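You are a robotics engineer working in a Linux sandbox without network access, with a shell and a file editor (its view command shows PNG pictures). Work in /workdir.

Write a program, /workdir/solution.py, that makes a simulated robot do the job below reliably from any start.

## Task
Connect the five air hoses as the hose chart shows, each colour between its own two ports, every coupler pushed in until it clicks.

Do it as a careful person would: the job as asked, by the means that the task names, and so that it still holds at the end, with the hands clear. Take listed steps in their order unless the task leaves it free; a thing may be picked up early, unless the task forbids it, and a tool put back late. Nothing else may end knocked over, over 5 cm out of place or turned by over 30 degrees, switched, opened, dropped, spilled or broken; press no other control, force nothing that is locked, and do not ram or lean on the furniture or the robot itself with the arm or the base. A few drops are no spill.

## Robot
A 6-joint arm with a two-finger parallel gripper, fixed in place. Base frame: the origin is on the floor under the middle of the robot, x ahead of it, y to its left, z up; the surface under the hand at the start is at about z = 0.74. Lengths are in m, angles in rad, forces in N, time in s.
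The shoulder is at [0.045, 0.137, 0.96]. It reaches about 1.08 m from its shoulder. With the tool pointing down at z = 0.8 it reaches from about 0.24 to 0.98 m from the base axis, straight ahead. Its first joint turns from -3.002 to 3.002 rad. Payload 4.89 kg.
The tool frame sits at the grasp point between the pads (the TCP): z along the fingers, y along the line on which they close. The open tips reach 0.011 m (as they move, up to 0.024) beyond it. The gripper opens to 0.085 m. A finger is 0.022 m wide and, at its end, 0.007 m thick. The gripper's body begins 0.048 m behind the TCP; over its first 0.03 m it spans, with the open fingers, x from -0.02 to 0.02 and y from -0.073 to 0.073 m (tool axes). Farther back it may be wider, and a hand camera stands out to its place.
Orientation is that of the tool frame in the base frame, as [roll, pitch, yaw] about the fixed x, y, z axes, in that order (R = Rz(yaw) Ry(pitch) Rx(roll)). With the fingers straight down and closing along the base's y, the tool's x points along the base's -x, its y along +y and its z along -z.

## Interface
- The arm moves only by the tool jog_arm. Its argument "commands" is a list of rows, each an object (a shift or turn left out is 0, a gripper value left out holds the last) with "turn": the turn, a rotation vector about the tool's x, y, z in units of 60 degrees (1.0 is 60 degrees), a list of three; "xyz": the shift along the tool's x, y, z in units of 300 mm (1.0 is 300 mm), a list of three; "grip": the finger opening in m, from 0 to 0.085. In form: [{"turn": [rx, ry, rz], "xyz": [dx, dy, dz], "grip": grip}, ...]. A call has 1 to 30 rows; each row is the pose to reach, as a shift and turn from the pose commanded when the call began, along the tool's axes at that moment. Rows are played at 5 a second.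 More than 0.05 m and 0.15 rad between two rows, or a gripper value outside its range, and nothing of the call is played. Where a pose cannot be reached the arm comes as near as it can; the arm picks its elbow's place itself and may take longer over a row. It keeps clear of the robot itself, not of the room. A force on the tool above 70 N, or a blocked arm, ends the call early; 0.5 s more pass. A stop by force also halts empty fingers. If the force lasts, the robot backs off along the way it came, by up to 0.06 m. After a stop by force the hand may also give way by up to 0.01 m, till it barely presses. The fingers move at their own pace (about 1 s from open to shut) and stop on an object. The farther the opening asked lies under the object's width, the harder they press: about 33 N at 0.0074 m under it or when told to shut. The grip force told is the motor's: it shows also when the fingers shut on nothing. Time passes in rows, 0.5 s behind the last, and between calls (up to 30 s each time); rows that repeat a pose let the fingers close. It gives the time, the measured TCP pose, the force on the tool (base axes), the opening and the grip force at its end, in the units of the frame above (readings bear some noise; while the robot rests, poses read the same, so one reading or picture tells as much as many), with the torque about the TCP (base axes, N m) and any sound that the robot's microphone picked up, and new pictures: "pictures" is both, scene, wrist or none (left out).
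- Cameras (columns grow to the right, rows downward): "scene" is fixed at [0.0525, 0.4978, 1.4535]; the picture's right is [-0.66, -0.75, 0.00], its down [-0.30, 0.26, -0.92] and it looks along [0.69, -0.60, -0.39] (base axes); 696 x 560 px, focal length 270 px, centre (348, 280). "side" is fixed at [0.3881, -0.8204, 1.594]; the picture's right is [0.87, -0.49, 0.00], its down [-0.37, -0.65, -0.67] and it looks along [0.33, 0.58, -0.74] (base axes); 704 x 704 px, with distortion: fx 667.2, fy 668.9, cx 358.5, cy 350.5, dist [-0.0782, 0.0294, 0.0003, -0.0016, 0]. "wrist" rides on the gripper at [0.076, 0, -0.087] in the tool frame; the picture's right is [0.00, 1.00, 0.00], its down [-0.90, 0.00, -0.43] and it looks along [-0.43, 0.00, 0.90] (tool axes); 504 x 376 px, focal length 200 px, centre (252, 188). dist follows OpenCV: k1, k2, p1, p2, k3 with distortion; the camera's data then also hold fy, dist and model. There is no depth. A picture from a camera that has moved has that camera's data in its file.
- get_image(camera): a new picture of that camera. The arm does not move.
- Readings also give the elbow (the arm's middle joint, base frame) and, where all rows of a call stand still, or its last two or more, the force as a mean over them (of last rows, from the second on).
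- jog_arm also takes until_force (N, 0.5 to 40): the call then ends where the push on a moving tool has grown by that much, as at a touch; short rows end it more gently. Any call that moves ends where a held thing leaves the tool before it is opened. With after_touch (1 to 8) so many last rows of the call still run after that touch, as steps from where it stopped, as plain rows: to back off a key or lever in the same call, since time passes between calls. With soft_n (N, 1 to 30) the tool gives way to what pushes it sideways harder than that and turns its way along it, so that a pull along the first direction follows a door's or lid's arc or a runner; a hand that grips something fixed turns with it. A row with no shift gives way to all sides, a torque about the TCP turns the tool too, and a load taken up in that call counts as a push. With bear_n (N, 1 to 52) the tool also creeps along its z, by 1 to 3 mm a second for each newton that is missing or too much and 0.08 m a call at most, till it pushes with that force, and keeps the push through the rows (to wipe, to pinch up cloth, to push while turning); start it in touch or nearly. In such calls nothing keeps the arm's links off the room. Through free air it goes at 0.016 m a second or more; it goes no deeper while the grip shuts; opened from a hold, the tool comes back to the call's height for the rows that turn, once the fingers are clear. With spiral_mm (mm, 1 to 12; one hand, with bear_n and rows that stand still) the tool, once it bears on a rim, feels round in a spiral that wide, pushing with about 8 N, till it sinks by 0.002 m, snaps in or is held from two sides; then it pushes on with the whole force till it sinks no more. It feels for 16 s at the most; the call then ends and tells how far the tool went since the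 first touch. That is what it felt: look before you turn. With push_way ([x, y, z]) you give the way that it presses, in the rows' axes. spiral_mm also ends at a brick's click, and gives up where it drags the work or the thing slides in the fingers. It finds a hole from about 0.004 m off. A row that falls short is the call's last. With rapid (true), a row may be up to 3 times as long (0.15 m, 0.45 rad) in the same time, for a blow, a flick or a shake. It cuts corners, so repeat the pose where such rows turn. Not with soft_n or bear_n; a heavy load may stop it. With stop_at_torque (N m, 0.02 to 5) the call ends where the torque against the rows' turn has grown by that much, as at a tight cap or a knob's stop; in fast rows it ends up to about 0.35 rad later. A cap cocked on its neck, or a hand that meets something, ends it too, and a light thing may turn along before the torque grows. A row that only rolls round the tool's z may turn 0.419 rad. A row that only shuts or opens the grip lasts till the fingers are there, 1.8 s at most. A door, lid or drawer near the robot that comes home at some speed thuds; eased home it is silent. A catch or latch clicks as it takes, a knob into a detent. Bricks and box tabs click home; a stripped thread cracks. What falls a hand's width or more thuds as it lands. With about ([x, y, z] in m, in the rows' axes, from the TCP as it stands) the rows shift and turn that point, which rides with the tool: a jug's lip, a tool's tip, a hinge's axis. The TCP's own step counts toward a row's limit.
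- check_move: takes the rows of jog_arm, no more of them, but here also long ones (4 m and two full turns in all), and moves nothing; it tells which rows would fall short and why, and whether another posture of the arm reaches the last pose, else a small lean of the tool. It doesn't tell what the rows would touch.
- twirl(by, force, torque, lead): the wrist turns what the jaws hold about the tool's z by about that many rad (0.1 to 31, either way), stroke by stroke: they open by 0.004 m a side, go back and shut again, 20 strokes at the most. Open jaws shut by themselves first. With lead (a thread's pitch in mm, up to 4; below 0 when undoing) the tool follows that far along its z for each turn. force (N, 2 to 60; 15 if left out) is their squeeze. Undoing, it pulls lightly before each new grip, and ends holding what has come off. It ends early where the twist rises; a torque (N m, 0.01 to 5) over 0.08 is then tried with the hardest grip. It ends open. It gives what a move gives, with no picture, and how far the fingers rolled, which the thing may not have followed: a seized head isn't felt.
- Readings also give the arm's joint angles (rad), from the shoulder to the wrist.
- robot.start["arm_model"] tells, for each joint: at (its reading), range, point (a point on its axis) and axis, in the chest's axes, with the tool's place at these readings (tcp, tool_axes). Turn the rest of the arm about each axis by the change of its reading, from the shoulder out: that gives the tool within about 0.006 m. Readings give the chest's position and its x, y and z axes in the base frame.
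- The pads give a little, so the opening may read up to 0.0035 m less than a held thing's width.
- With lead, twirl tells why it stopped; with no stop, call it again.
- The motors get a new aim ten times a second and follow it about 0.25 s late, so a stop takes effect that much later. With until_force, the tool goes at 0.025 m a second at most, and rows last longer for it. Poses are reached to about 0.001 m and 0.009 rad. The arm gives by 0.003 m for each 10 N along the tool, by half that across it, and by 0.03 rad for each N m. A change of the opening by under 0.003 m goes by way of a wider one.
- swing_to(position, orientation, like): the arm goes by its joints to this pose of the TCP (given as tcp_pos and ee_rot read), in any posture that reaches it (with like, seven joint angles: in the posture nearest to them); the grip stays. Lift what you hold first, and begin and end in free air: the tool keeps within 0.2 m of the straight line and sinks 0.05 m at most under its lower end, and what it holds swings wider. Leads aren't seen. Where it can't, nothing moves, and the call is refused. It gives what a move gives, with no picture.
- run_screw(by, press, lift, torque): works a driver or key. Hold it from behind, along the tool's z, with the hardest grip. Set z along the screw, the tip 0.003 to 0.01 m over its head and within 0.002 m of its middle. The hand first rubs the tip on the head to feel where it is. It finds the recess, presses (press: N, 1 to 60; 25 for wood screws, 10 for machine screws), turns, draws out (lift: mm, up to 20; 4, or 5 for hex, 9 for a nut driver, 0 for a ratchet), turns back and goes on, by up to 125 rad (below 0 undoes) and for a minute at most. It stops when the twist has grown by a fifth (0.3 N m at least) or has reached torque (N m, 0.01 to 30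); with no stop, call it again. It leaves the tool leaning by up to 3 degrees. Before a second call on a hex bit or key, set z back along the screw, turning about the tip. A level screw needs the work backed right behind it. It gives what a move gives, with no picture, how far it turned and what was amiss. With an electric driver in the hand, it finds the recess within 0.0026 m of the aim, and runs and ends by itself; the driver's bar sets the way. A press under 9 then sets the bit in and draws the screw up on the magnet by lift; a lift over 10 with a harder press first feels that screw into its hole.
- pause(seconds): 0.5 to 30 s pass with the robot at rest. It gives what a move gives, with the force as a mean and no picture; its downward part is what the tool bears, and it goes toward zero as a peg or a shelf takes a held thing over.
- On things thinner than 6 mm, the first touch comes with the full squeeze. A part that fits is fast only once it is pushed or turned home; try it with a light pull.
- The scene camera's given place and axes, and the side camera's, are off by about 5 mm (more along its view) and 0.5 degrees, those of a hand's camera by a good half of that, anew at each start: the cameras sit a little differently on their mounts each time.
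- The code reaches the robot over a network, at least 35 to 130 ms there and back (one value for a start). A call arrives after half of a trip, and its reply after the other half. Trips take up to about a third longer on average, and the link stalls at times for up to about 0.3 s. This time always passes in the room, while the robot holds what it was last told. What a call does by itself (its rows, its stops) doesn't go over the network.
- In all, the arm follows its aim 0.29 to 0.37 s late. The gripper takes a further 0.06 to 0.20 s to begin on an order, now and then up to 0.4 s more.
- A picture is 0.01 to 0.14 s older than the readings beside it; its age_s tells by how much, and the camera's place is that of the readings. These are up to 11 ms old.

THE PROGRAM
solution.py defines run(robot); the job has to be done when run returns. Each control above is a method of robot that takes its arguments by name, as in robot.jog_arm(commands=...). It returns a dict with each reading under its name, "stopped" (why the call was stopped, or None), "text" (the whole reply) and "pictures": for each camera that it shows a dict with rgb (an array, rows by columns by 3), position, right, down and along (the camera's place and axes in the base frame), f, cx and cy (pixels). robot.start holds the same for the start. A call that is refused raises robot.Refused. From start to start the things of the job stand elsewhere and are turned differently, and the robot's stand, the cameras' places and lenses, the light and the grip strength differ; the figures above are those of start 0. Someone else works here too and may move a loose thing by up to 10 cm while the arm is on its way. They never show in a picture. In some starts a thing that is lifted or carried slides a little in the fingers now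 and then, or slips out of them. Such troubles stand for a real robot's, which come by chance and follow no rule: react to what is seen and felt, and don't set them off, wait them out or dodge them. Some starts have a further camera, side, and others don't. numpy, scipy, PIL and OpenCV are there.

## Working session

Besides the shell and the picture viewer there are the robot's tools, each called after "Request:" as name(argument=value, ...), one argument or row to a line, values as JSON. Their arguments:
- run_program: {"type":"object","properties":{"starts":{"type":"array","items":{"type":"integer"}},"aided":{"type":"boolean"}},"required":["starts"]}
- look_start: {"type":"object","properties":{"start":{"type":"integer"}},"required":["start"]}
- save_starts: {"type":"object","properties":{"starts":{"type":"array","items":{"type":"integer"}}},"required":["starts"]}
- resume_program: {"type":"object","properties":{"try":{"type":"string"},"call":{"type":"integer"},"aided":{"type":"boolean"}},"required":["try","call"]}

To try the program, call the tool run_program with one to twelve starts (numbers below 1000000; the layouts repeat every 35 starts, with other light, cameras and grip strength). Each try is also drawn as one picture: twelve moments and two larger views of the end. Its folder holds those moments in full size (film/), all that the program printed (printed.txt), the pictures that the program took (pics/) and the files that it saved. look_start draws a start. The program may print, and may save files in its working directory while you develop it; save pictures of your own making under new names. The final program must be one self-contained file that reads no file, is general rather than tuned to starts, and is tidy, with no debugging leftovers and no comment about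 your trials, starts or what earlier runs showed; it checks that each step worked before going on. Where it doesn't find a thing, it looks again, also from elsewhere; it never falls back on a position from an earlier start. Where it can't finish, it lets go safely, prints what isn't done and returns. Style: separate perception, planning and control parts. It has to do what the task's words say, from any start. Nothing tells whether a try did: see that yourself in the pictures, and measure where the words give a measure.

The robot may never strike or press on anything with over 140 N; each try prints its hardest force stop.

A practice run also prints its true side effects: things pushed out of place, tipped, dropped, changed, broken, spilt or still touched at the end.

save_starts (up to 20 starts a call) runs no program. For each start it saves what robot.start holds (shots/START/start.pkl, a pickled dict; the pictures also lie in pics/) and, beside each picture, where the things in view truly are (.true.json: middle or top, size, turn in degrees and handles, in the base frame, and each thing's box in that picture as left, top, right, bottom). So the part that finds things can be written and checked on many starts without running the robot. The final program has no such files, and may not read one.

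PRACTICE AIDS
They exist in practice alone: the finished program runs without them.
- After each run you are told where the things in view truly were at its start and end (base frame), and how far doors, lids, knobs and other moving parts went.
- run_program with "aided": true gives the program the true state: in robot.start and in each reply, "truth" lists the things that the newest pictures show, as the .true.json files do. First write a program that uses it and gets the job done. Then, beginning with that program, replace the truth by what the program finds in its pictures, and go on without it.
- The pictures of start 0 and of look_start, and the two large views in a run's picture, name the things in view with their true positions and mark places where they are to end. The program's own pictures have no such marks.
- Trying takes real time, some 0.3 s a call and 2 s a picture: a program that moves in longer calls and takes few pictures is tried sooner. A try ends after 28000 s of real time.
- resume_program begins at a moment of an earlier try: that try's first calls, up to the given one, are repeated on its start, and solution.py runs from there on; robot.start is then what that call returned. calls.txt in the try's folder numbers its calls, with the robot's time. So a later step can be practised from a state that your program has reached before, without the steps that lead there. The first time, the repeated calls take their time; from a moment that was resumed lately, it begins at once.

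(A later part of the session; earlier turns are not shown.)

```bash
cd /workdir && cat dev_log.py dev_run.py dl.py sh.py build.sh
```

```text
import pickle as _pk
class Spy:
    def __init__(s, robot):
        s.robot=robot; s.start=robot.start; s.Refused=robot.Refused; s.log=[]; s.last={k:v for k,v in robot.start.items() if k!='pictures'}; s.tag=''; s.n=0
    def __getattr__(s, name):
        def call(**kw):
            r=getattr(s.robot,name)(**kw); s.n+=1
            if 'tcp_pos' in r: s.last={k:v for k,v in r.items() if k!='pictures'}
            if r.get('pictures'):
                e=dict(s.last); e.update(pictures=r['pictures'],truth=r.get('truth'),tag=s.tag,call=s.n); s.log.append(e)
            return r
        return call
    def save(s):
        for e in s.log:
            for p in e['pictures'].values():
                if 'rgb' in p and p['rgb'].ndim==3: p['png']=cv2.imencode('.png',p['rgb'])[1]; p.pop('rgb')
        _pk.dump({'start':{k:v for k,v in s.start.items() if k!='pictures'},'log':s.log},open('log.pkl','wb'))

import time as _t, traceback as _tb
def _f(x):
    if isinstance(x,Coupler): return f'C({x.colour} {_f(_R(x.tip)*1e3,)} {np.round(_D(x.axis),2)} {x.score:.2f})'
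    if isinstance(x,Grasp): return f'G({x.cost:.2f} w{x.opening} z{np.round(_D(x.pose.R[:,2]),2)} yz{x.pose.R[2,1]:.2f})'
    if isinstance(x,Lay): return f'L({x.cost:.2f} p{x.port} {_f(_R(x.spot)*1e3)})'
    if isinstance(x,Pose): return f'P({_f(_R(x.p)*1e3)})'
    if isinstance(x,View): return 'V'
    if isinstance(x,np.ndarray): return str(np.round(x,1 if np.abs(x).max(initial=0)>3 else 4)) if x.size<7 else f'arr{x.shape}'
    if isinstance(x,(list,tuple)): return '['+' '.join(map(_f,x[:4]))+(f' ..{len(x)}' if len(x)>4 else '')+']'
    if isinstance(x,float): return f'{x:.3f}'
    return str(x)[:90]
_J={}
def _R(p): return _J['job'].scene.rig.to_rig(p) if _J['job'].scene and np.linalg.norm(p)>0.2 else p
def _D(p): return p@_J['job'].scene.rig.axes if _J['job'].scene else p
def _log(*a): print(_J['spy'].n,f"{_J['spy'].last.get('t',0):.0f}",*a,file=_J['F'],flush=True)
def _trace(owner,name,args=True,result=True,before=None,after=None):
    g=owner[name] if isinstance(owner,dict) else getattr(owner,name)
    def w(*a,**k):
        b=a if isinstance(owner,dict) else a[1:]
        if before: before(name,*b)
        t=_t.process_time()
        try: r=g(*a,**k)
        finally:
            if after: after(name,*b)
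        dt=_t.process_time()-t
        if args or result: _log(name,_f(b) if args else '','->',_f(r) if result else '',f'{dt:.0f}s' if dt>2 else '')
        return r
    if isinstance(owner,dict): owner[name]=w
    else: setattr(owner,name,w)
def _truth(tag,cam='scene'):
    s=_J['spy']
    if s.start.get('truth') is None: return []
    s.tag=tag; return s.get_image(camera=cam).get('truth',[])
def _tc(T,col):
    H=[t for t in T if t['name']==col+' hose']; out=[]
    for t in T:
        if t['name']==col+' coupler' and H:
            c=np.array(t['centre']); e=min(H[0]['corners'],key=lambda e:np.linalg.norm(c-e)); a=unit(c-e); out.append(Coupler(col,c+a*0.0195,a,1))
    return out
def _tag(name,*a): _J['spy'].tag=name
def _side(name,*a):
    s=_J['spy']; s.tag=name
    if 'side' in s.start['pictures']:
        T=s.get_image(camera='side').get('truth')
        col=[x.colour for x in a if isinstance(x,Coupler)]+_J.get('col',[])
        if T and col: _log('  truth',name,_f(_tc(T,col[0])),'tcp',_f(_J['job'].arm.pose))
def _col(name,col,*a): _J['col']=[col]
def _state(name,*a):
    A=_J['job'].arm; _log('   ',name,_f(a),_f(A.pose),'F',np.round(A.force,1),'open',A.opening,'clicks',A.clicks,A.stopped or '')
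_run=run
def run(robot):
    spy=_J['spy']=Spy(robot); _J['F']=open('log.txt','w'); t0=_t.time()
    init=Job.__init__
    def new(self,r): _J['job']=self; init(self,r)
    Job.__init__=new
    G=globals()
    _trace(Job,'survey',False,False,_tag); _trace(Job,'inspect',before=_tag); _trace(Job,'free_couplers',False); _trace(Job,'pick',False,before=_tag)
    _trace(Job,'choose_first_end'); _trace(Job,'connect_end',False,False,_col); _trace(Job,'check_hold',before=_tag); _trace(Job,'bring',result=False,after=_side); _trace(Job,'recover',result=False,after=_side)
    _trace(Job,'let_go',False,False); _trace(Planner,'lay',False); _trace(G,'fit_held',False); _trace(G,'match',False)
    _trace(Arm,'shift',False,False,after=_state); _trace(Arm,'set_grip',False,False,after=_state); _trace(Job,'carry',False,False,after=lambda n,*a:(_state(n),len(a)>1 and _side(n)))
    gr=Planner.grasps
    def grasps(self,c):
        r=gr(self,c)
        if c.score!=1.0: _log('grasps',_f(c),_f(r[:2]))
        return r
    Planner.grasps=grasps
    ro=Planner.route
    def route(self,*a,**k):
        r=ro(self,*a,**k)
        if r is None or r[0]>1.2 or len(a)>3: _log('route',_f(a[:2]),_f(r))
        return r
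    Planner.route=route
    fo=Arm.follow
    def follow(self,*a,**k):
        r=fo(self,*a,**k)
        if 'bear_n' in k or (self.stopped and 'until_force' not in k): _log('FOLLOW',k,spy.last['text'][:400].replace('\n',' | '))
        return r
    Arm.follow=follow
    try: _run(spy)
    except Exception: _log(_tb.format_exc()); print('CRASH')
    finally:
        _side('end'); _log('real',_t.time()-t0); sc=_J['job'].scene
        if sc: _pk.dump((sc.rig.origin,sc.rig.yaw,_J['job'].arm.mount.shift,_J['job'].arm.mount.twist),open('cal.pkl','wb')); _pk.dump((sc.chart.foot,sc.chart.yaw),open('chart.pkl','wb'))
        spy.save()
from sol import *
import pickle,time,os,sys
from mont import mont,save
def load(path):
    D=pickle.load(open(path+'/log.pkl','rb')); m=Mount(); V=[]
    for e in D['log']:
        if 'wrist' not in e['pictures']: continue
        p=e['pictures']['wrist']; p['rgb']=cv2.imdecode(p['png'],1)
        v=View(p,Pose(np.array(e['tcp_pos']),Rotation.from_euler('xyz',e['ee_rot']).as_matrix()),e['opening'],m); v.tag=e['tag']; v.truth=e.get('truth'); v.e=e; V.append(v)
    m.white=table_colour(V[0])
    if os.path.exists(path+'/cal.pkl'): o,y,m.shift,m.twist=pickle.load(open(path+'/cal.pkl','rb')); rig=Rig(o,y)
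    else:
        rig=calibrate(V[2:7],find_rig(V[0]),m); pickle.dump((rig.origin,rig.yaw,m.shift,m.twist),open(path+'/cal.pkl','wb'))
    return D,V,rig,m
SURVEY=[f'runs/006_start{s}' for s in (4,10,12,14,24,27,29,30,32,34)]
def truth(V):
    T={}
    for v in V:
        for t in v.truth or []: T[t['name'],tuple(t['centre'])]=t
    return list(T.values())
def paint(v):
    o=np.full(v.rgb.shape,255.)
    for k,c in dict(black=(0,0,0),navy=(120,0,160),blue=(0,120,255),red=(255,0,0),green=(0,200,0),yellow=(255,200,0)).items():
        a=v.maps[k][...,None]; o=o*(1-a)+a*np.array(c)
    return o.astype(np.uint8)
def true_couplers(T,col):
    H=[t for t in T if t['name']==col+' hose']; out=[]
    for t in T:
        if t['name']==col+' coupler' and H:
            c=np.array(t['centre']); e=min(H[0]['corners'],key=lambda e:np.linalg.norm(c-e)); a=unit(c-e)
            out.append(Coupler(col,c+a*0.0195,a,1))
    return out
# sh.py run cam tagregex [cols] [first last]
import re
from dl import *
D=pickle.load(open(sys.argv[1]+'/log.pkl','rb')); ims=[]
for k,e in enumerate(D['log']):
    if sys.argv[2] in e['pictures'] and re.search(sys.argv[3],e['tag']):
        if len(sys.argv)>5 and not int(sys.argv[5])<=e['call']<=int(sys.argv[6]): continue
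        im=cv2.imdecode(e['pictures'][sys.argv[2]]['png'],1)
        if sys.argv[2]=='side': im=np.ascontiguousarray(im[130:630,130:630])
        cv2.putText(im,f"{e['call']} {e['tag']}",(5,20),0,.6,(255,0,255),2); ims.append(im)
save('v/a.png',mont(ims[:20],int(sys.argv[4]) if len(sys.argv)>4 else 4))
#!/bin/bash
# build.sh [dev tail]: solution.py = src parts (+ dev tail)
cat src/*.py > sol.py
cat sol.py $@ > solution.py
```

Request:
run_program(
  starts=[0],
  aided=true,
)

```text
start 0: the program ran to its end; ended at 2789 s after 1324 calls; force stops 1, the hardest at 70 N; side effects: none; picture: runs/008_start0/film.png
truly, at the start (base frame, m): blue hose middle [0.662, -0.122, 0.744]; blue coupler middle [0.646, 0.031, 0.747], turned -174.0 degrees; blue coupler middle [0.677, -0.275, 0.747], turned -174.0 degrees; red hose middle [0.88, -0.179, 0.743]; red coupler middle [0.919, 0.026, 0.747], turned 165.0 degrees; red coupler middle [0.845, -0.385, 0.747], turned 169.0 degrees; yellow hose middle [0.828, -0.218, 0.743]; yellow coupler middle [0.833, 0.075, 0.747], turned 177.0 degrees; yellow coupler middle [0.82, -0.512, 0.747], turned 177.0 degrees; green hose middle [0.592, -0.261, 0.744]; green coupler middle [0.553, -0.082, 0.747], turned -168.0 degrees; green coupler middle [0.628, -0.441, 0.747], turned -168.0 degrees; black hose middle [0.886, -0.42, 0.743]; black coupler middle [0.899, -0.222, 0.747], turned 174.0 degrees; black coupler middle [0.872, -0.618, 0.747], turned 175.0 degrees
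truly, at the end (base frame, m): blue hose middle [0.711, -0.246, 0.817]; blue coupler middle [0.726, -0.15, 0.805], turned -2.0 degrees; blue coupler middle [0.656, -0.368, 0.751], turned 166.0 degrees; red hose middle [0.692, -0.133, 0.876]; red coupler middle [0.727, -0.04, 0.805], turned 0.0 degrees; red coupler middle [0.728, -0.254, 0.808], turned 91.0 degrees; yellow hose middle [0.769, -0.129, 0.815]; yellow coupler middle [0.727, 0.07, 0.805], turned 90.0 degrees; yellow coupler middle [0.727, -0.326, 0.805], turned -179.0 degrees; green hose middle [0.772, -0.333, 0.836]; green coupler middle [0.727, -0.29, 0.805], turned 14.0 degrees; green coupler middle [0.71, -0.325, 0.793], turned 150.0 degrees; black hose middle [0.763, -0.445, 0.889]; black coupler middle [0.726, -0.361, 0.81], turned 140.0 degrees; black coupler middle [0.727, -0.545, 0.805], turned 66.0 degrees
Not done: the blue hose is not connected to AIR R.
Not done: the blue hose is not connected to VALVE P.
Not done: the red hose is not connected to KICKER B.
Not done: the red hose is not connected to VALVE 1.
Not done: the yellow hose is not connected to KICKER A.
Not done: the yellow hose is not connected to VALVE 3.
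Not done: the green hose is not connected to VALVE 2.
Not done: the green hose is not connected to LIFT A.
Not done: the black hose is not connected to VALVE 4.
Not done: the black hose is not connected to LIFT B.
```

```bash
cd /workdir && wc runs/008_start0/log.txt && head -90 runs/008_start0/log.txt | cut -c1-260; tail -2 runs/008_start0/log.txt
```

```text
  463  8589 50002 runs/008_start0/log.txt
48 72 free_couplers  -> [C(blue [ 20.1 -82.    7.5] [-0.99 -0.1   0.  ] 0.73) C(blue [363.9 -47.8   7.5] [0.99 0.1  0.  ] 0.72)] 5s
48 72 grasps C(blue [ 20.1 -82.    7.5] [-0.99 -0.1   0.  ] 0.73) [G(0.52 w0.028 z[-0.5   0.01 -0.86] yz0.07) G(0.52 w0.028 z[-0.5   0.01 -0.86] yz0.07)]
48 72 lay  -> L(0.46 p2 [ 411.7 -113.4    3. ]) 3s
48 72 grasps C(blue [363.9 -47.8   7.5] [0.99 0.1  0.  ] 0.72) []
48 72 choose_first_end [] -> [blue C(blue [ 20.1 -82.    7.5] [-0.99 -0.1   0.  ] 0.73)] 24s
60 111 free_couplers  -> [C(blue [ 19.9 -82.2   7.5] [-1.  -0.1  0. ] 0.90)] 
60 111 inspect [blue [0.6475 0.0255 0.7477] 0.200] -> [[V V V V] C(blue [ 19.9 -82.2   7.5] [-1.  -0.1  0. ] 0.90)] 9s
60 111 lay  -> L(0.46 p2 [ 411.7 -113.4    3. ]) 3s
60 111 grasps C(blue [ 19.9 -82.2   7.5] [-1.  -0.1  0. ] 0.90) [G(0.50 w0.028 z[-0.5   0.01 -0.86] yz0.07) G(0.50 w0.028 z[-0.5   0.01 -0.86] yz0.07)]
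63 122 match  -> 0.926 
67 128     shift [[ 0.0011  0.0001 -0.016 ]] P([ 50.7 -79.9  28.6]) F [-0.5  0.1  0.2] open 0.0282 clicks 0 
68 130     set_grip [0.000] P([ 50.  -80.6  28.5]) F [0.  0.1 0.1] open 0.0146 clicks 0 
69 131     carry [] P([ 50.1 -82.   58.5]) F [ 0.2 -0.2 -0.7] open 0.0146 clicks 0 
69 131 pick  -> C(blue [15.6 -0.  33.2] [-0.    0.87  0.5 ] 0.90) 3s
69 131 route [P([ 50.1 -82.   58.5]) P([ 316.1 -134.4  291. ])] [0.357 [P([ 50.1 -82.   58.5]) P([ 316.1 -134.4  291. ]) P([ 316.1 -134.4  291. ])]]
70 137     carry [] P([ 316.1 -134.1  290.9]) F [-0.3 -0.4 -0.9] open 0.0146 clicks 0 
71 137   truth carry [C(blue [ 297.4 -113.   267.5] [-0.62 -0.   -0.78] 1.00) C(blue [ 396.7 -114.7   65.3] [-0.04 -0.04 -1.  ] 1.00)] tcp P([ 316.1 -134.1  290.9])
73 142     carry [] P([221.3 -21.6 106.8]) F [-0.7 -0.4  0.3] open 0.0146 clicks 0 
74 142   truth carry [C(blue [221.5   0.   77.3] [ 0.  0. -1.] 1.00) C(blue [409.7 -49.6   0.9] [ 0.47 -0.34 -0.81] 1.00)] tcp P([221.3 -21.6 106.8])
75 142   truth bring [C(blue [221.5   0.   77.3] [ 0.  0. -1.] 1.00) C(blue [409.7 -49.6   0.9] [ 0.47 -0.34 -0.81] 1.00)] tcp P([221.3 -21.6 106.8])
75 142 bring [C(blue [15.6 -0.  33.2] [-0.    0.87  0.5 ] 0.90) 2 L(0.46 p2 [ 411.7 -113.4    3. ])] ->  
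77 144 fit_held  -> C(blue [13.9  0.7 34.4] [0.   0.84 0.54] 0.91) 
77 144 check_hold [C(blue [15.6 -0.  33.2] [-0.    0.87  0.5 ] 0.90)] -> C(blue [15.6 -0.  33.2] [-0.    0.87  0.5 ] 0.90) 
79 148     shift [[-0.    -0.    -0.022]] P([220.4 -22.4  74.4]) F [-0.2 -1.7 12.7] open 0.0146 clicks 1 
81 150     shift [[-0.0002 -0.0005  0.0032]] P([220.5 -22.3  74.5]) F [ 1.  -0.6  8.3] open 0.0146 clicks 1 
83 152     shift [[ 0.0002 -0.0001  0.0019]] P([220.6 -22.2  74.6]) F [-0.4  0.9  3.8] open 0.0146 clicks 1 
85 154     shift [[-0.0003  0.0003  0.0008]] P([220.5 -22.1  74.6]) F [-0.1  0.   0.4] open 0.0146 clicks 1 
86 155     shift [[0.    0.    0.004]] P([220.5 -22.   74.8]) F [-0.3  0.  -0.5] open 0.0146 clicks 1 stopped in row 3: the force on the tool changed by as much as was asked; the commanded pose now lies on the row's line, as far along as the tool got
88 158     set_grip [0.024] P([220.5 -22.   74.8]) F [ 0.3 -0.1  0. ] open 0.0238 clicks 1 
90 160   truth recover [C(blue [220.5  -1.   45.3] [ 0.  0. -1.] 1.00) C(blue [438.8 -55.6   1.3] [ 0.69 -0.34 -0.64] 1.00)] tcp P([219.5 -60.9  97.3])
90 160 recover [the coupler did not click in] ->  
117 203 free_couplers  -> [] 5s
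117 203 choose_first_end [] -> [blue None] 20s
118 203   truth recover [C(blue [220.5  -1.   45.3] [ 0.  0. -1.] 1.00) C(blue [438.8 -55.6   1.3] [ 0.69 -0.34 -0.64] 1.00)] tcp P([524.7  50.5 346.4])
118 203 recover [no coupler can be gripped] ->  
145 256 free_couplers  -> [] 4s
145 256 choose_first_end [] -> [blue None] 20s
146 256   truth recover [C(blue [220.5  -1.   45.3] [ 0.  0. -1.] 1.00) C(blue [438.8 -55.6   1.3] [ 0.69 -0.34 -0.64] 1.00)] tcp P([524.7  51.2 346.4])
146 256 recover [no coupler can be gripped] ->  
173 309 free_couplers  -> [] 4s
173 309 choose_first_end [] -> [blue None] 20s
174 309   truth recover [C(blue [220.5  -1.   45.3] [ 0.  0. -1.] 1.00) C(blue [438.8 -55.6   1.3] [ 0.69 -0.34 -0.64] 1.00)] tcp P([525.6  52.6 346.3])
174 309 recover [no coupler can be gripped] ->  
201 363 free_couplers  -> [C(red [473.4 117.8   7.5] [ 1.   -0.08  0.  ] 0.81) C(red [ 25.5 198.1   7.5] [-0.97  0.25  0.  ] 0.80)] 2s
201 363 grasps C(red [473.4 117.8   7.5] [ 1.   -0.08  0.  ] 0.81) [G(1.26 w0.028 z[ 0.64 -0.05 -0.77] yz0.00) G(1.26 w0.028 z[ 0.64 -0.05 -0.77] yz0.00)]
201 363 lay  -> L(0.02 p4 [ 43.4 150.    3. ]) 5s
201 363 grasps C(red [ 25.5 198.1   7.5] [-0.97  0.25  0.  ] 0.80) [G(0.05 w0.028 z[-0.62  0.16 -0.77] yz-0.00) G(0.05 w0.028 z[-0.62  0.16 -0.77] yz-0.00)]
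201 363 lay  -> L(0.01 p1 [400.4 130.    3. ]) 7s
201 363 choose_first_end [] -> [red C(red [ 25.5 198.1   7.5] [-0.97  0.25  0.  ] 0.80)] 32s
213 406 free_couplers  -> [C(red [ 24.9 196.6   7.5] [-0.98  0.2   0.  ] 0.93)] 
213 406 inspect [red [0.9189 0.0206 0.7477] 0.200] -> [[V V V V] C(red [ 24.9 196.6   7.5] [-0.98  0.2   0.  ] 0.93)] 11s
213 406 lay  -> L(0.01 p1 [400.4 130.    3. ]) 8s
213 406 grasps C(red [ 24.9 196.6   7.5] [-0.98  0.2   0.  ] 0.93) [G(0.05 w0.028 z[-0.63  0.13 -0.77] yz0.00) G(0.05 w0.028 z[-0.63  0.13 -0.77] yz0.00)]
216 423 match  -> 0.944 
220 429     shift [[-0.    -0.    -0.016]] P([ 57.1 189.9  26.1]) F [-0.2  0.5 -0.1] open 0.0277 clicks 1 
221 431     set_grip [0.000] P([ 57.1 189.9  26.2]) F [0.1 0.  0.2] open 0.015 clicks 1 
222 432     carry [] P([ 56.9 190.   56.1]) F [-0.5 -1.1 -0.4] open 0.015 clicks 1 
222 432 pick  -> C(red [13.1 -0.  35.5] [-0.    0.76  0.64] 0.94) 4s
222 432 route [P([ 56.9 190.   56.1]) P([306.6 111.3 403.1])] [0.435 [P([ 56.9 190.   56.1]) P([306.6 111.3 403.1]) P([306.6 111.3 403.1])]]
223 440     carry [] P([306.2 110.8 403.2]) F [ 0.1 -0.2 -0.9] open 0.015 clicks 1 
224 440   truth carry [C(red [285.9 130.  378.8] [-0.64 -0.   -0.77] 1.00) C(red [382.6 112.2  63.3] [-0.04 -0.04 -1.  ] 1.00)] tcp P([306.2 110.8 403.2])
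226 447     carry [] P([111.7 -19.3 108.7]) F [ 0.  -0.9  0. ] open 0.015 clicks 1 
227 447   truth carry [C(red [111.5  -1.8  76.3] [ 0.   -0.04 -1.  ] 1.00) C(red [424.4 131.    6.3] [ 0.82  0.56 -0.13] 1.00)] tcp P([111.7 -19.3 108.7])
228 447   truth bring [C(red [111.5  -1.8  76.3] [ 0.   -0.04 -1.  ] 1.00) C(red [424.4 131.    6.3] [ 0.82  0.56 -0.13] 1.00)] tcp P([111.7 -19.3 108.7])
228 447 bring [C(red [13.1 -0.  35.5] [-0.    0.76  0.64] 0.94) 1 L(0.01 p1 [400.4 130.    3. ])] ->  3s
230 448 fit_held  -> C(red [11.7  0.9 34.8] [-0.01  0.77  0.64] 0.95) 
230 448 check_hold [C(red [13.1 -0.  35.5] [-0.    0.76  0.64] 0.94)] -> C(red [13.1 -0.  35.5] [-0.    0.76  0.64] 0.94) 
234 454     shift [[-0.    -0.    -0.022]] P([110.7 -19.2  76.5]) F [-0.3 -2.9  9.7] open 0.015 clicks 2 
236 456     shift [[-0.0002 -0.0007  0.0025]] P([110.8 -19.1  76.5]) F [-0.7 -0.7  6.5] open 0.015 clicks 2 
238 459     shift [[ 0.     -0.0001  0.0017]] P([110.8 -19.   76.6]) F [-0.9 -0.3  1.7] open 0.015 clicks 2 
240 461     shift [[ 0.     -0.      0.0008]] P([110.8 -18.9  76.6]) F [ 0.2  0.2 -0.1] open 0.015 clicks 2 
241 462     shift [[0.    0.    0.004]] P([110.8 -18.7  76.8]) F [-0.9 -0.6 -0.9] open 0.015 clicks 2 stopped in row 3: the force on the tool changed by as much as was asked; the commanded pose now lies on the row's line, as far along as the tool got
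243 465     set_grip [0.024] P([110.8 -18.8  76.8]) F [-0.1  0.   0.1] open 0.0236 clicks 2 
245 466   truth recover [C(red [110.5  -0.   45.3] [ 0.  0. -1.] 1.00) C(red [433.5 134.1   6.8] [0.83 0.56 0.  ] 1.00)] tcp P([110.8 -53.1 106.7])
245 466 recover [the coupler did not click in] ->  
272 510 free_couplers  -> [C(red [433.2 134.6   7.5] [0.83 0.56 0.  ] 0.82) C(red [109.7  -0.7  90.2] [-0.01 -0.07  1.  ] 0.69)] 3s
272 510 grasps C(red [433.2 134.6   7.5] [0.83 0.56 0.  ] 0.82) [G(0.12 w0.028 z[ 0.53  0.36 -0.77] yz0.00) G(0.13 w0.028 z[ 0.42  0.28 -0.87] yz0.00)]
272 510 lay  -> L(0.02 p4 [ 43.4 150.    3. ]) 6s
272 510 grasps C(red [109.7  -0.7  90.2] [-0.01 -0.07  1.  ] 0.69) []
272 510 choose_first_end [] -> [red C(red [433.2 134.6   7.5] [0.83 0.56 0.  ] 0.82)] 26s
284 552 free_couplers  -> [C(red [433.2 134.4   7.5] [0.82 0.57 0.  ] 0.93)] 
284 552 inspect [red [ 0.8476 -0.342   0.7477] 0.200] -> [[V V V V] C(red [433.2 134.4   7.5] [0.82 0.57 0.  ] 0.93)] 13s
284 552 lay  -> L(0.02 p4 [ 43.4 150.    3. ]) 4s
284 552 grasps C(red [433.2 134.4   7.5] [0.82 0.57 0.  ] 0.93) [G(0.36 w0.022 z[ 0.53  0.36 -0.77] yz-0.00) G(0.37 w0.028 z[ 0.56  0.32 -0.76] yz0.07)]
287 566 match  -> 0.919 
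291 571     shift [[ 0.0058 -0.0085 -0.0123]] P([404.8 115.7  26.6]) F [-0.1 -0.5 -0.1] open 0.0217 clicks 2 
292 573     set_grip [0.000] P([404.8 115.6  26.9]) F [-0.3 -0.1  0.3] open 0.015 clicks 2 
293 574     carry [] P([388.7 104.4  50. ]) F [0.8 0.1 0.1] open 0.015 clicks 2 
293 574 pick  -> C(red [13.6  0.  36.6] [-0.    0.77  0.64] 0.93) 5s
293 574 route [P([388.7 104.4  50. ]) P([136.5 130.6 404. ])] [0.435 [P([388.7 104.4  50. ]) P([136.5 130.6 404. ]) P([136.5 130.6 404. ])]]
1324 2789   truth end [C(red [111.2  -1.8  45.4] [ 0.04 -0.09 -0.99] 1.00) C(red [323.1   0.4  48.3] [-0.07 -0.03 -1.  ] 1.00)] tcp P([ 301.9 -191.5  410.4])
1324 2789 real 3671.848680973053
```

```bash
cd /workdir && sed -n 91,470p runs/008_start0/log.txt | grep -v -E "shift \[\[[ -]*0\.000|free_couplers|choose_first|truth bring|route \[|lay  ->|no coupler can" | sed -e 's/stopped in row.*/STOP/' | cut -c1-210 | head -150
```

```text
294 581     carry [] P([136.9 129.4 403.7]) F [-1.4  1.1 -3.5] open 0.015 clicks 2 
295 581   truth carry [C(red [110.5   0.2  45.3] [ 0.   -0.04 -1.  ] 1.00) C(red [158.9 149.  376.8] [ 0.64  0.   -0.77] 1.00)] tcp P([136.9 129.4 403.7])
297 588     carry [] P([322.9 -20.4 110.2]) F [ 0.  -1.  -0.4] open 0.015 clicks 2 
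298 588   truth carry [C(red [110.5   1.   45.3] [ 0.  0. -1.] 1.00) C(red [322.5  -1.   75.3] [ 0.  0. -1.] 1.00)] tcp P([322.9 -20.4 110.2])
299 588 bring [C(red [13.6  0.  36.6] [-0.    0.77  0.64] 0.93) 4 L(0.02 p4 [ 43.4 150.    3. ])] ->  
301 589 fit_held  -> C(red [10.7  1.1 39.5] [0.   0.69 0.72] 0.87) 
301 589 check_hold [C(red [13.6  0.  36.6] [-0.    0.77  0.64] 0.93)] -> C(red [10.7  1.1 39.5] [0.   0.69 0.72] 0.87) 
305 595     shift [[-0.    -0.    -0.022]] P([325.3 -18.   91.8]) F [2.4 0.6 1.8] open 0.015 clicks 2 STOP
309 603 FOLLOW {'bear_n': 28, 'spiral_mm': 6, 'push_way': [0.6881962647599227, -0.002606552842440448, 0.725519887427471]} t: 603.3 | tcp_pos: [0.7091, -0.2546, 0.8235] | ee_rot: [3.128, 0.81, 3.133] | wrist_for
313 608     shift [[0.    0.    0.004]] P([324.9 -18.   84. ]) F [-1.1  0.5 -0.1] open 0.015 clicks 2 STOP
315 611     set_grip [0.024] P([324.9 -18.   84.1]) F [-0.3 -0.   0.4] open 0.0236 clicks 2 
317 613   truth recover [C(red [110.5  -0.9  45.3] [ 0.   -0.04 -1.  ] 1.00) C(red [3.236e+02 2.000e-01 4.830e+01] [-0.04 -0.04 -1.  ] 1.00)] tcp P([324.9 -50.5 114.1])
317 613 recover [the coupler did not click in] ->  
344 661 grasps C(yellow [601.6  94.5   7.5] [1. 0. 0.] 0.96) [G(0.05 w0.028 z[ 0.64  0.   -0.77] yz0.00) G(0.05 w0.028 z[ 0.64  0.   -0.77] yz0.00)]
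344 661 grasps C(yellow [-24.1 108.3   7.5] [-1.    0.05  0.  ] 0.96) [G(0.37 w0.028 z[-0.5   0.03 -0.87] yz0.00) G(0.39 w0.028 z[-0.5   0.03 -0.87] yz0.00)]
356 703 inspect [yellow [ 0.8213 -0.5062  0.7477] 0.200] -> [[V V V V] C(yellow [600.7  93.7   7.5] [ 1. -0.  0.] 0.98)] 18s
356 703 grasps C(yellow [600.7  93.7   7.5] [ 1. -0.  0.] 0.98) [G(0.05 w0.028 z[ 0.64 -0.   -0.77] yz0.00) G(0.05 w0.028 z[ 0.64 -0.   -0.77] yz0.00)]
359 721 match  -> 0.976 
363 726     shift [[-0.    -0.    -0.016]] P([568.1  93.6  26.5]) F [-0.3 -0.5  1.4] open 0.0275 clicks 2 
364 728     set_grip [0.000] P([568.   93.6  26.5]) F [-0.1 -0.1  0. ] open 0.015 clicks 2 
365 729     carry [] P([568.3  93.8  55.2]) F [-0.4  0.1  0.5] open 0.015 clicks 2 
365 729 pick  -> C(yellow [12.9 -0.  35.5] [-0.    0.77  0.64] 0.98) 4s
367 739     carry [] P([ 44.6 110.9 573. ]) F [ 0.5 -0.1  0. ] open 0.015 clicks 2 
368 739   truth carry [C(yellow [-80.3 154.8  61.4] [-0.09  0.04 -1.  ] 1.00) C(yellow [ 65.5 130.  546.5] [ 0.62  0.   -0.78] 1.00)] tcp P([ 44.6 110.9 573. ])
371 749     carry [] P([396.1 -18.7 109.1]) F [ 0.  -0.3 -0.2] open 0.015 clicks 2 
372 749   truth carry [C(yellow [-84.2 155.3   6.8] [-0.9   0.43  0.  ] 1.00) C(yellow [3.947e+02 1.000e-01 7.530e+01] [-0.04 -0.   -1.  ] 1.00)] tcp P([396.1 -18.7 109.1])
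373 749 bring [C(yellow [12.9 -0.  35.5] [-0.    0.77  0.64] 0.98) 6 L(0.00 p6 [-49.8 130.    3. ])] ->  
375 750 fit_held  -> C(yellow [13.5  0.4 35.7] [0.01 0.81 0.59] 0.98) 
375 750 check_hold [C(yellow [12.9 -0.  35.5] [-0.    0.77  0.64] 0.98)] -> C(yellow [12.9 -0.  35.5] [-0.    0.77  0.64] 0.98) 
379 756     shift [[-0.    -0.    -0.022]] P([396.5 -19.   78.2]) F [-2.5 -1.  15.7] open 0.015 clicks 3 
386 764     shift [[0.    0.    0.004]] P([396.7 -18.6  78.6]) F [-0.6 -0.6 -0.9] open 0.015 clicks 3 STOP
388 767     set_grip [0.024] P([396.7 -18.6  78.6]) F [-0.   0.   0.1] open 0.0236 clicks 3 
390 768   truth recover [C(yellow [-95.3 159.    6.8] [-0.91  0.41  0.  ] 1.00) C(yellow [3.965e+02 1.000e-01 4.530e+01] [ 0.  0. -1.] 1.00)] tcp P([396.3 -52.4 107.4])
390 768 recover [the coupler did not click in] ->  
417 817 grasps C(yellow [-95.2 159.2   4.2] [-0.9   0.42 -0.14] 0.96) [G(0.31 w0.028 z[-0.36  0.1  -0.93] yz-0.07) G(0.32 w0.028 z[-0.36  0.1  -0.93] yz-0.07)]
429 866 inspect [yellow [0.8758 0.1432 0.748 ] 0.200] -> [[V V V V] C(yellow [-96.1 158.7   7.5] [-0.92  0.4   0.  ] 0.98)] 17s
429 866 grasps C(yellow [-96.1 158.7   7.5] [-0.92  0.4   0.  ] 0.98) [G(0.55 w0.028 z[-0.7   0.31 -0.64] yz0.00) G(0.60 w0.028 z[-0.78  0.34 -0.53] yz0.00)]
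432 883 match  -> 0.979 
436 889     shift [[ 0.0049  0.0112 -0.0103]] P([-62.9 144.6  25.5]) F [0.3 0.3 0. ] open 0.0276 clicks 3 
437 891     set_grip [0.000] P([-62.9 144.6  25.5]) F [-0.  -0.1  0.1] open 0.0149 clicks 3 
438 892     carry [] P([-42.4 135.3  44.5]) F [ 0.5 -0.6 -1. ] open 0.0149 clicks 3 
438 892 pick  -> C(yellow [ 9.1  0.  39.1] [-0.    0.64  0.77] 0.98) 5s
440 902     carry [] P([352.8 112.3 574.8]) F [-0.3 -0.7 -1.9] open 0.0149 clicks 3 
441 902   truth carry [C(yellow [329.5 129.2 548.2] [-0.66 -0.04 -0.75] 1.00) C(yellow [3.965e+02 1.000e-01 4.530e+01] [ 0.  0. -1.] 1.00)] tcp P([352.8 112.3 574.8])
444 912     carry [] P([  0.7 -18.4 113.3]) F [ 0.7 -0.4  0. ] open 0.0149 clicks 3 
445 912   truth carry [C(yellow [-0.4 -0.  78.3] [-0.04 -0.   -1.  ] 1.00) C(yellow [3.965e+02 1.000e-01 4.530e+01] [ 0.  0. -1.] 1.00)] tcp P([  0.7 -18.4 113.3])
446 912 bring [C(yellow [ 9.1  0.  39.1] [-0.    0.64  0.77] 0.98) 0 L(0.00 p0 [445.8 130.    3. ])] ->  
448 914 fit_held  -> C(yellow [ 8.   1.1 38.8] [-0.01  0.69  0.72] 0.98) 
448 914 check_hold [C(yellow [ 9.1  0.  39.1] [-0.    0.64  0.77] 0.98)] -> C(yellow [ 9.1  0.  39.1] [-0.    0.64  0.77] 0.98) 
452 919     shift [[-0.    -0.    -0.022]] P([  0.9 -18.   79.9]) F [-3.9 -1.5  8.9] open 0.0149 clicks 4 
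458 926     shift [[0.     0.     0.0007]] P([  0.7 -17.9  80. ]) F [ 0.3 -0.2  2.2] open 0.0149 clicks 4 
459 927     shift [[0.    0.    0.004]] P([  0.7 -17.8  80.1]) F [-1.3 -0.2 -1.5] open 0.0149 clicks 4 STOP
461 930     set_grip [0.024] P([  1.3 -18.3  80.1]) F [ 0.2 -0.  -0.2] open 0.0236 clicks 4 
463 932   truth recover [C(yellow [ 0.5 -0.9 45.3] [ 0.   -0.04 -1.  ] 1.00) C(yellow [3.965e+02 1.000e-01 4.530e+01] [ 0.  0. -1.] 1.00)] tcp P([  1.5 -47.  114.1])
463 932 recover [the coupler did not click in] ->  
491 979   truth recover [C(yellow [ 0.5 -0.9 45.3] [ 0.   -0.04 -1.  ] 1.00) C(yellow [3.965e+02 1.000e-01 4.530e+01] [ 0.  0. -1.] 1.00)] tcp P([552.2  55.2 347.8])
519 1042   truth recover [C(yellow [ 0.5 -0.9 45.3] [ 0.   -0.04 -1.  ] 1.00) C(yellow [3.965e+02 1.000e-01 4.530e+01] [ 0.  0. -1.] 1.00)] tcp P([552.5  54.9 348.4])
547 1101   truth recover [C(yellow [ 0.5 -0.9 45.3] [ 0.   -0.04 -1.  ] 1.00) C(yellow [3.965e+02 1.000e-01 4.530e+01] [ 0.  0. -1.] 1.00)] tcp P([552.   54.2 346.1])
574 1158 grasps C(red [108.9   0.7  90.9] [-0.01 -0.02  1.  ] 0.70) []
574 1158 grasps C(red [326.6   0.8  96.3] [ 0.15 -0.03  0.99] 0.60) []
574 1158 grasps C(green [ 132.7 -177.3    7.5] [-0.98 -0.2   0.  ] 0.90) [G(0.05 w0.028 z[-0.63 -0.13 -0.77] yz0.00) G(0.05 w0.028 z[-0.63 -0.13 -0.77] yz0.00)]
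574 1158 grasps C(green [529.4 -94.    7.5] [0.98 0.21 0.  ] 0.89) [G(0.05 w0.028 z[ 0.63  0.13 -0.77] yz0.00) G(0.05 w0.028 z[ 0.63  0.13 -0.77] yz0.00)]
574 1158 grasps C(black [274.2 174.3   3.6] [-0.99  0.05 -0.16] 0.77) [G(0.11 w0.028 z[-0.35  0.02 -0.94] yz-0.00) G(0.11 w0.028 z[-0.35  0.02 -0.94] yz-0.00)]
574 1158 grasps C(black [661.4 145.2  11.4] [-0.96 -0.06  0.28] 0.73) []
586 1212 inspect [green [ 0.5548 -0.0867  0.7477] 0.200] -> [[V V V V] C(green [ 132.5 -177.3    7.5] [-0.98 -0.19  0.  ] 0.93)] 13s
586 1212 grasps C(green [ 132.5 -177.3    7.5] [-0.98 -0.19  0.  ] 0.93) [G(0.05 w0.028 z[-0.63 -0.12 -0.77] yz0.00) G(0.05 w0.028 z[-0.63 -0.12 -0.77] yz0.00)]
589 1223 match  -> 0.935 
592 1228     shift [[ 0.     0.    -0.016]] P([ 166.4 -171.6   26.7]) F [ 0.3 -0.5  0.3] open 0.0277 clicks 4 
593 1230     set_grip [0.000] P([ 166.5 -171.6   26.9]) F [0.1 0.  0.6] open 0.0146 clicks 4 
594 1231     carry [] P([ 165.9 -171.    56.8]) F [-0.6 -0.2  0. ] open 0.0146 clicks 4 
594 1231 pick  -> C(green [14.  0. 37.] [-0.    0.77  0.64] 0.93) 
595 1237     carry [] P([ 516.9 -133.6  354.9]) F [-0.6  0.7 -0.9] open 0.0146 clicks 4 
596 1237   truth carry [C(green [ 495.  -113.9  328.8] [-0.64 -0.   -0.77] 1.00) C(green [ 578.6 -116.2   64.6] [-0.15 -0.07 -0.99] 1.00)] tcp P([ 516.9 -133.6  354.9])
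598 1244     carry [] P([360.2 -18.6 109.3]) F [-0.5  0.1 -0.6] open 0.0146 clicks 4 
599 1244   truth carry [C(green [361.3   1.1  75.3] [ 0.04  0.   -1.  ] 1.00) C(green [585.  -79.6   2.2] [ 0.49 -0.75 -0.44] 1.00)] tcp P([360.2 -18.6 109.3])
600 1244 bring [C(green [14.  0. 37.] [-0.    0.77  0.64] 0.93) 5 L(0.00 p5 [ 610. -115.    3.])] ->  
602 1245 fit_held  -> C(green [12.7  1.1 36.5] [0.01 0.73 0.69] 0.85) 
602 1245 check_hold [C(green [14.  0. 37.] [-0.    0.77  0.64] 0.93)] -> C(green [14.  0. 37.] [-0.    0.77  0.64] 0.93) 
606 1251     shift [[-0.    -0.    -0.022]] P([360.1 -19.8  79. ]) F [ 1.  -2.4 12.2] open 0.0146 clicks 5 
613 1259     shift [[0.    0.    0.004]] P([360.4 -19.3  79.3]) F [-1.1  0.2 -1.6] open 0.0146 clicks 5 STOP
615 1262     set_grip [0.024] P([360.4 -19.3  79.3]) F [-0.2  0.2 -0.1] open 0.0238 clicks 5 
617 1263   truth recover [C(green [3.605e+02 1.000e-01 4.530e+01] [ 0.  0. -1.] 1.00) C(green [625.6 -87.2   2.4] [ 0.68 -0.63 -0.38] 1.00)] tcp P([360.7 -53.5 108.5])
617 1263 recover [the coupler did not click in] ->  
644 1311 grasps C(red [109.3   1.2  91.6] [-0.02  0.    1.  ] 0.73) []
644 1311 grasps C(red [323.4   1.5  49.7] [-0.02 -0.01 -1.  ] 0.70) [G(0.26 w0.028 z[ 0.62  0.07 -0.78] yz-0.00) G(0.27 w0.028 z[-0.45  0.63 -0.64] yz0.02)]
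644 1311 grasps C(green [624.8 -85.    1.8] [ 0.69 -0.6  -0.41] 0.79) [G(0.06 w0.028 z[ 0.31 -0.06 -0.95] yz-0.19) G(0.06 w0.028 z[ 0.31 -0.06 -0.95] yz-0.19)]
644 1311 grasps C(black [274.1 173.8   7.5] [-1.    0.04  0.  ] 0.73) [G(0.32 w0.028 z[-0.5   0.08 -0.86] yz0.07) G(0.32 w0.028 z[-0.5   0.08 -0.86] yz0.07)]
644 1311 grasps C(black [661.5 144.7  11.8] [-0.96 -0.06  0.26] 0.70) []
656 1363 inspect [green [ 0.6569 -0.5371  0.7523] 0.200] -> [[V V V V] C(green [624.9 -86.1   2.1] [ 0.68 -0.61 -0.4 ] 0.94)] 9s
656 1363 grasps C(green [624.9 -86.1   2.1] [ 0.68 -0.61 -0.4 ] 0.94) [G(0.06 w0.028 z[ 0.32 -0.08 -0.94] yz-0.19) G(0.06 w0.028 z[ 0.32 -0.08 -0.94] yz-0.19)]
659 1374 match  -> 0.938 
663 1380     shift [[ 0.0021 -0.0022 -0.0157]] P([604.8 -72.6  30.9]) F [-1.3 -0.1  0.2] open 0.0277 clicks 5 
664 1382     set_grip [0.000] P([604.8 -72.5  30.9]) F [ 0.1 -0.2 -0. ] open 0.0158 clicks 5 
665 1383     carry [] P([600.6 -77.4  60.7]) F [-0.2  0.5 -0.4] open 0.0158 clicks 5 
665 1383 pick  -> C(green [14.8  0.  34.6] [-0.    0.77  0.64] 0.94) 3s
666 1388     carry [] P([ 355.4 -146.1  352.5]) F [ 1.7  0.2 -2.8] open 0.0158 clicks 5 
667 1388   truth carry [C(green [360.5  -0.9  45.3] [ 0.  0. -1.] 1.00) C(green [ 378.1 -128.9  325.9] [ 0.64  0.   -0.76] 1.00)] tcp P([ 355.4 -146.1  352.5])
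669 1395     carry [] P([505.4 -16.3 111.4]) F [ 0.   0.  -1.1] open 0.0158 clicks 5 
670 1395   truth carry [C(green [360.5   0.9  45.3] [-0.    0.04 -1.  ] 1.00) C(green [506.3  -0.7  76.3] [ 0.04 -0.04 -1.  ] 1.00)] tcp P([505.4 -16.3 111.4])
671 1395 bring [C(green [14.8  0.  34.6] [-0.    0.77  0.64] 0.94) 8 L(0.07 p8 [ 262.4 -130.     3. ])] ->  
673 1397 fit_held  -> C(green [14.7  1.  35. ] [0.   0.75 0.66] 0.93) 
673 1397 check_hold [C(green [14.8  0.  34.6] [-0.    0.77  0.64] 0.94)] -> C(green [14.8  0.  34.6] [-0.    0.77  0.64] 0.94) 
677 1403     shift [[-0.    -0.    -0.022]] P([505.5 -17.2  79.2]) F [ 0.3 -1.8 13.7] open 0.0158 clicks 6 
681 1407     shift [[ 0.     -0.0001  0.002 ]] P([505.7 -17.   79.3]) F [ 0.6 -0.7  4.5] open 0.0158 clicks 6 
683 1409     shift [[ 0.     -0.      0.0011]] P([505.7 -16.9  79.3]) F [ 0.8 -1.   3.3] open 0.0158 clicks 6 
684 1410     shift [[0.    0.    0.004]] P([505.8 -16.7  79.5]) F [-0.7 -0.1 -2. ] open 0.0158 clicks 6 STOP
686 1413     set_grip [0.024] P([505.8 -16.8  79.4]) F [-0.1  0.1 -0. ] open 0.0246 clicks 6 
688 1415   truth recover [C(green [360.5   0.9  45.3] [-0.    0.04 -1.  ] 1.00) C(green [5.055e+02 1.000e-01 4.530e+01] [ 0.  0. -1.] 1.00)] tcp P([505.5 -51.3 108.2])
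688 1415 recover [the coupler did not click in] ->  
715 1460 grasps C(green [ 5.056e+02 -5.000e-01  4.690e+01] [ 0.01 -0.05 -1.  ] 0.64) [G(0.08 w0.028 z[-0.58  0.46 -0.67] yz0.03) G(0.08 w0.028 z[-0.58  0.46 -0.67] yz0.03)]
727 1494 inspect [green [ 0.7276 -0.4349  0.812 ] 0.200] -> [[V V V V] C(green [505.9  -6.2  46. ] [ 0.02 -0.17 -0.98] 0.72)] 9s
727 1494 grasps C(green [505.9  -6.2  46. ] [ 0.02 -0.17 -0.98] 0.72) [G(0.02 w0.028 z[-0.18  0.62 -0.76] yz0.02) G(0.02 w0.028 z[-0.18  0.62 -0.76] yz0.02)]
730 1510 match  -> 0.691 
735 1518     set_grip [0.000] P([509.8 -16.6  82.3]) F [ 0.4 -2.1  0. ] open 0.015 clicks 6 
736 1519     carry [] P([509.8 -16.6 111.2]) F [-0.3  0.5  0.6] open 0.015 clicks 6 
736 1519 pick  -> C(green [15.1  0.  35.2] [-0.    0.77  0.64] 0.69) 5s
737 1524     carry [] P([ 516.6 -131.3  353.6]) F [ 2.   3.2 -6.2] open 0.0149 clicks 6 
738 1524   truth carry [C(green [359.4   0.6  46.6] [-0.16  0.08 -0.98] 1.00) C(green [ 493.7 -131.1  325.4] [-0.45 -0.67 -0.58] 1.00)] tcp P([ 516.6 -131.3  353.6])
740 1531     carry [] P([363.4 -14.2 118.5]) F [ 0.6 -0.9 13.1] open 0.0149 clicks 6 
741 1531   truth carry [C(green [361.1   1.1  46.5] [ 0.14  0.   -0.99] 1.00) C(green [376.4  -1.6 111.3] [ 0.66 -0.08  0.74] 1.00)] tcp P([363.4 -14.2 118.5])
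742 1531 bring [C(green [15.1  0.  35.2] [-0.    0.77  0.64] 0.69) 5 L(0.00 p5 [ 610. -115.    3.])] ->  
744 1532 fit_held  -> C(green [24.6  0.5 30.9] [0.   0.99 0.12] 0.68) 
744 1532 check_hold [C(green [15.1  0.  35.2] [-0.    0.77  0.64] 0.69)] -> C(green [24.6  0.5 30.9] [0.   0.99 0.12] 0.68) 
748 1538     shift [[-0.    -0.    -0.022]] P([361.9 -27.8  83.8]) F [-1.6  1.7  3.8] open 0.015 clicks 6 STOP
754 1546 FOLLOW {'bear_n': 28, 'spiral_mm': 6, 'push_way': [0.9920980708146866, -0.0034614676941456535, 0.1254170487899438]} t: 1545.5 | tcp_pos: [0.697, -0.2908, 0.8206] | ee_rot: [3.112, 1.422, -2.995] | wris
756 1548     shift [[0.    0.    0.004]] P([361.  -29.8  84.8]) F [-1.4 -0.3 -0.6] open 0.0066 clicks 6 
758 1551     set_grip [0.024] P([360.7 -28.8  84.8]) F [-0.1  0.1 -0.3] open 0.0241 clicks 6 
760 1552   truth recover [C(green [3.605e+02 2.000e-01 4.530e+01] [ 0.   -0.04 -1.  ] 1.00) C(green [364.2   7.6 135. ] [-0.78  0.23  0.57] 1.00)] tcp P([360.4 -29.  129.4])
760 1552 recover [the coupler did not click in] ->  
788 1598   truth recover [C(green [3.605e+02 2.000e-01 4.530e+01] [ 0.   -0.04 -1.  ] 1.00) C(green [368.2 -11.1  49.7] [-0.99  0.14 -0.06] 1.00)] tcp P([550.8  54.5 345.9])
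816 1650   truth recover [C(green [3.605e+02 2.000e-01 4.530e+01] [ 0.   -0.04 -1.  ] 1.00) C(green [368.2 -11.1  49.7] [-0.99  0.14 -0.06] 1.00)] tcp P([552.4  55.4 347.5])
844 1700   truth recover [C(green [3.605e+02 2.000e-01 4.530e+01] [ 0.   -0.04 -1.  ] 1.00) C(green [368.2 -11.1  49.7] [-0.99  0.14 -0.06] 1.00)] tcp P([552.4  54.7 347.4])
871 1751 grasps C(red [108.7   0.8  91.3] [-0.02 -0.01  1.  ] 0.71) []
871 1751 grasps C(red [326.9   0.5  96.5] [ 0.16 -0.04  0.99] 0.62) []
871 1751 grasps C(black [274.2 174.1   3.3] [-0.99  0.04 -0.15] 0.76) [G(0.13 w0.028 z[-0.36  0.01 -0.93] yz0.00) G(0.13 w0.028 z[-0.36  0.01 -0.93] yz0.00)]
871 1751 grasps C(black [661.  144.8  11.6] [-0.95 -0.08  0.3 ] 0.72) []
883 1793 inspect [black [ 0.9001 -0.2285  0.7472] 0.200] -> [[V V V V] C(black [273.6 172.6   7.5] [-1.   -0.01  0.  ] 0.79)] 12s
883 1793 grasps C(black [273.6 172.6   7.5] [-1.   -0.01  0.  ] 0.79) [G(0.32 w0.028 z[-0.5   0.05 -0.86] yz0.07) G(0.32 w0.028 z[-0.5   0.05 -0.86] yz0.07)]
886 1807 match  -> 0.802 
890 1812     shift [[ 0.0011  0.     -0.016 ]] P([304.6 170.7  29.2]) F [-0.9 -0.2  0.5] open 0.0282 clicks 6 
891 1814     set_grip [0.000] P([304.6 170.7  28.5]) F [0.  0.2 0.3] open 0.0154 clicks 6 
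892 1816     carry [] P([304.8 169.4  57.8]) F [ 0.2  0.2 -0.5] open 0.0154 clicks 6 
892 1816 pick  -> C(black [16.5  0.  33.7] [-0.    0.87  0.5 ] 0.80) 2s
893 1822     carry [] P([609.4 108.1 381.7]) F [-0.6  0.2 -1.3] open 0.0154 clicks 6 
894 1822   truth carry [C(black [589.9 129.1 358.8] [-0.64 -0.   -0.77] 1.00) C(black [666.6 124.2  62.4] [-0.09 -0.05 -0.99] 1.00)] tcp P([609.4 108.1 381.7])
896 1829     carry [] P([433.1 -20.4 107.2]) F [-0.2  0.6 -0.1] open 0.0154 clicks 6 
897 1829   truth carry [C(black [434.3   1.1  76.3] [ 0.04  0.   -1.  ] 1.00) C(black [730.8 136.1   4.1] [ 0.84  0.46 -0.29] 1.00)] tcp P([433.1 -20.4 107.2])
898 1829 bring [C(black [16.5  0.  33.7] [-0.    0.87  0.5 ] 0.80) 7 L(0.16 p7 [703.5 130.    3. ])] ->  
900 1830 fit_held  -> C(black [13.9  0.4 35.6] [0.01 0.83 0.56] 0.91) 
900 1830 check_hold [C(black [16.5  0.  33.7] [-0.    0.87  0.5 ] 0.80)] -> C(black [13.9  0.4 35.6] [0.01 0.83 0.56] 0.91) 
```

```bash
cd /workdir && for d in runs/006_*; do stat -c '%n %w %y' $d/log.pkl | cut -c1-120; done; ls runs/008_start0 | head -20; ls runs/008_start0/pics | wc -l; du -sh runs; df -h /workdir | tail -1
```

```text
runs/006_start10/log.pkl 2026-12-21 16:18:18.862510488 +0000 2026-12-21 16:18:18.874510489 +0000
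runs/006_start12/log.pkl 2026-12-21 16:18:16.722510399 +0000 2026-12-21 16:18:16.730510399 +0000
runs/006_start14/log.pkl 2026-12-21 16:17:46.842509146 +0000 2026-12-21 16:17:46.850208855 +0000
runs/006_start24/log.pkl 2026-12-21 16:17:25.238508241 +0000 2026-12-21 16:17:25.258508242 +0000
runs/006_start27/log.pkl 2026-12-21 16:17:50.130509284 +0000 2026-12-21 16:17:50.138509284 +0000
runs/006_start29/log.pkl 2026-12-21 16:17:51.754509352 +0000 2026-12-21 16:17:51.762509353 +0000
runs/006_start30/log.pkl 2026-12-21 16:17:25.894508268 +0000 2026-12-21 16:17:25.902508269 +0000
runs/006_start32/log.pkl 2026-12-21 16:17:26.450508292 +0000 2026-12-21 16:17:26.458508292 +0000
runs/006_start34/log.pkl 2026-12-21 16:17:27.514508336 +0000 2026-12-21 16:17:27.526508337 +0000
runs/006_start4/log.pkl 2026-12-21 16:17:54.066509449 +0000 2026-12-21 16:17:54.078509450 +0000
cal.pkl
calls.txt
chart.pkl
film
film.png
log.pkl
log.txt
pics
printed.txt
solution.py
804
561M	runs
/dev/vda        252G  2.2G   79G   3% /
```

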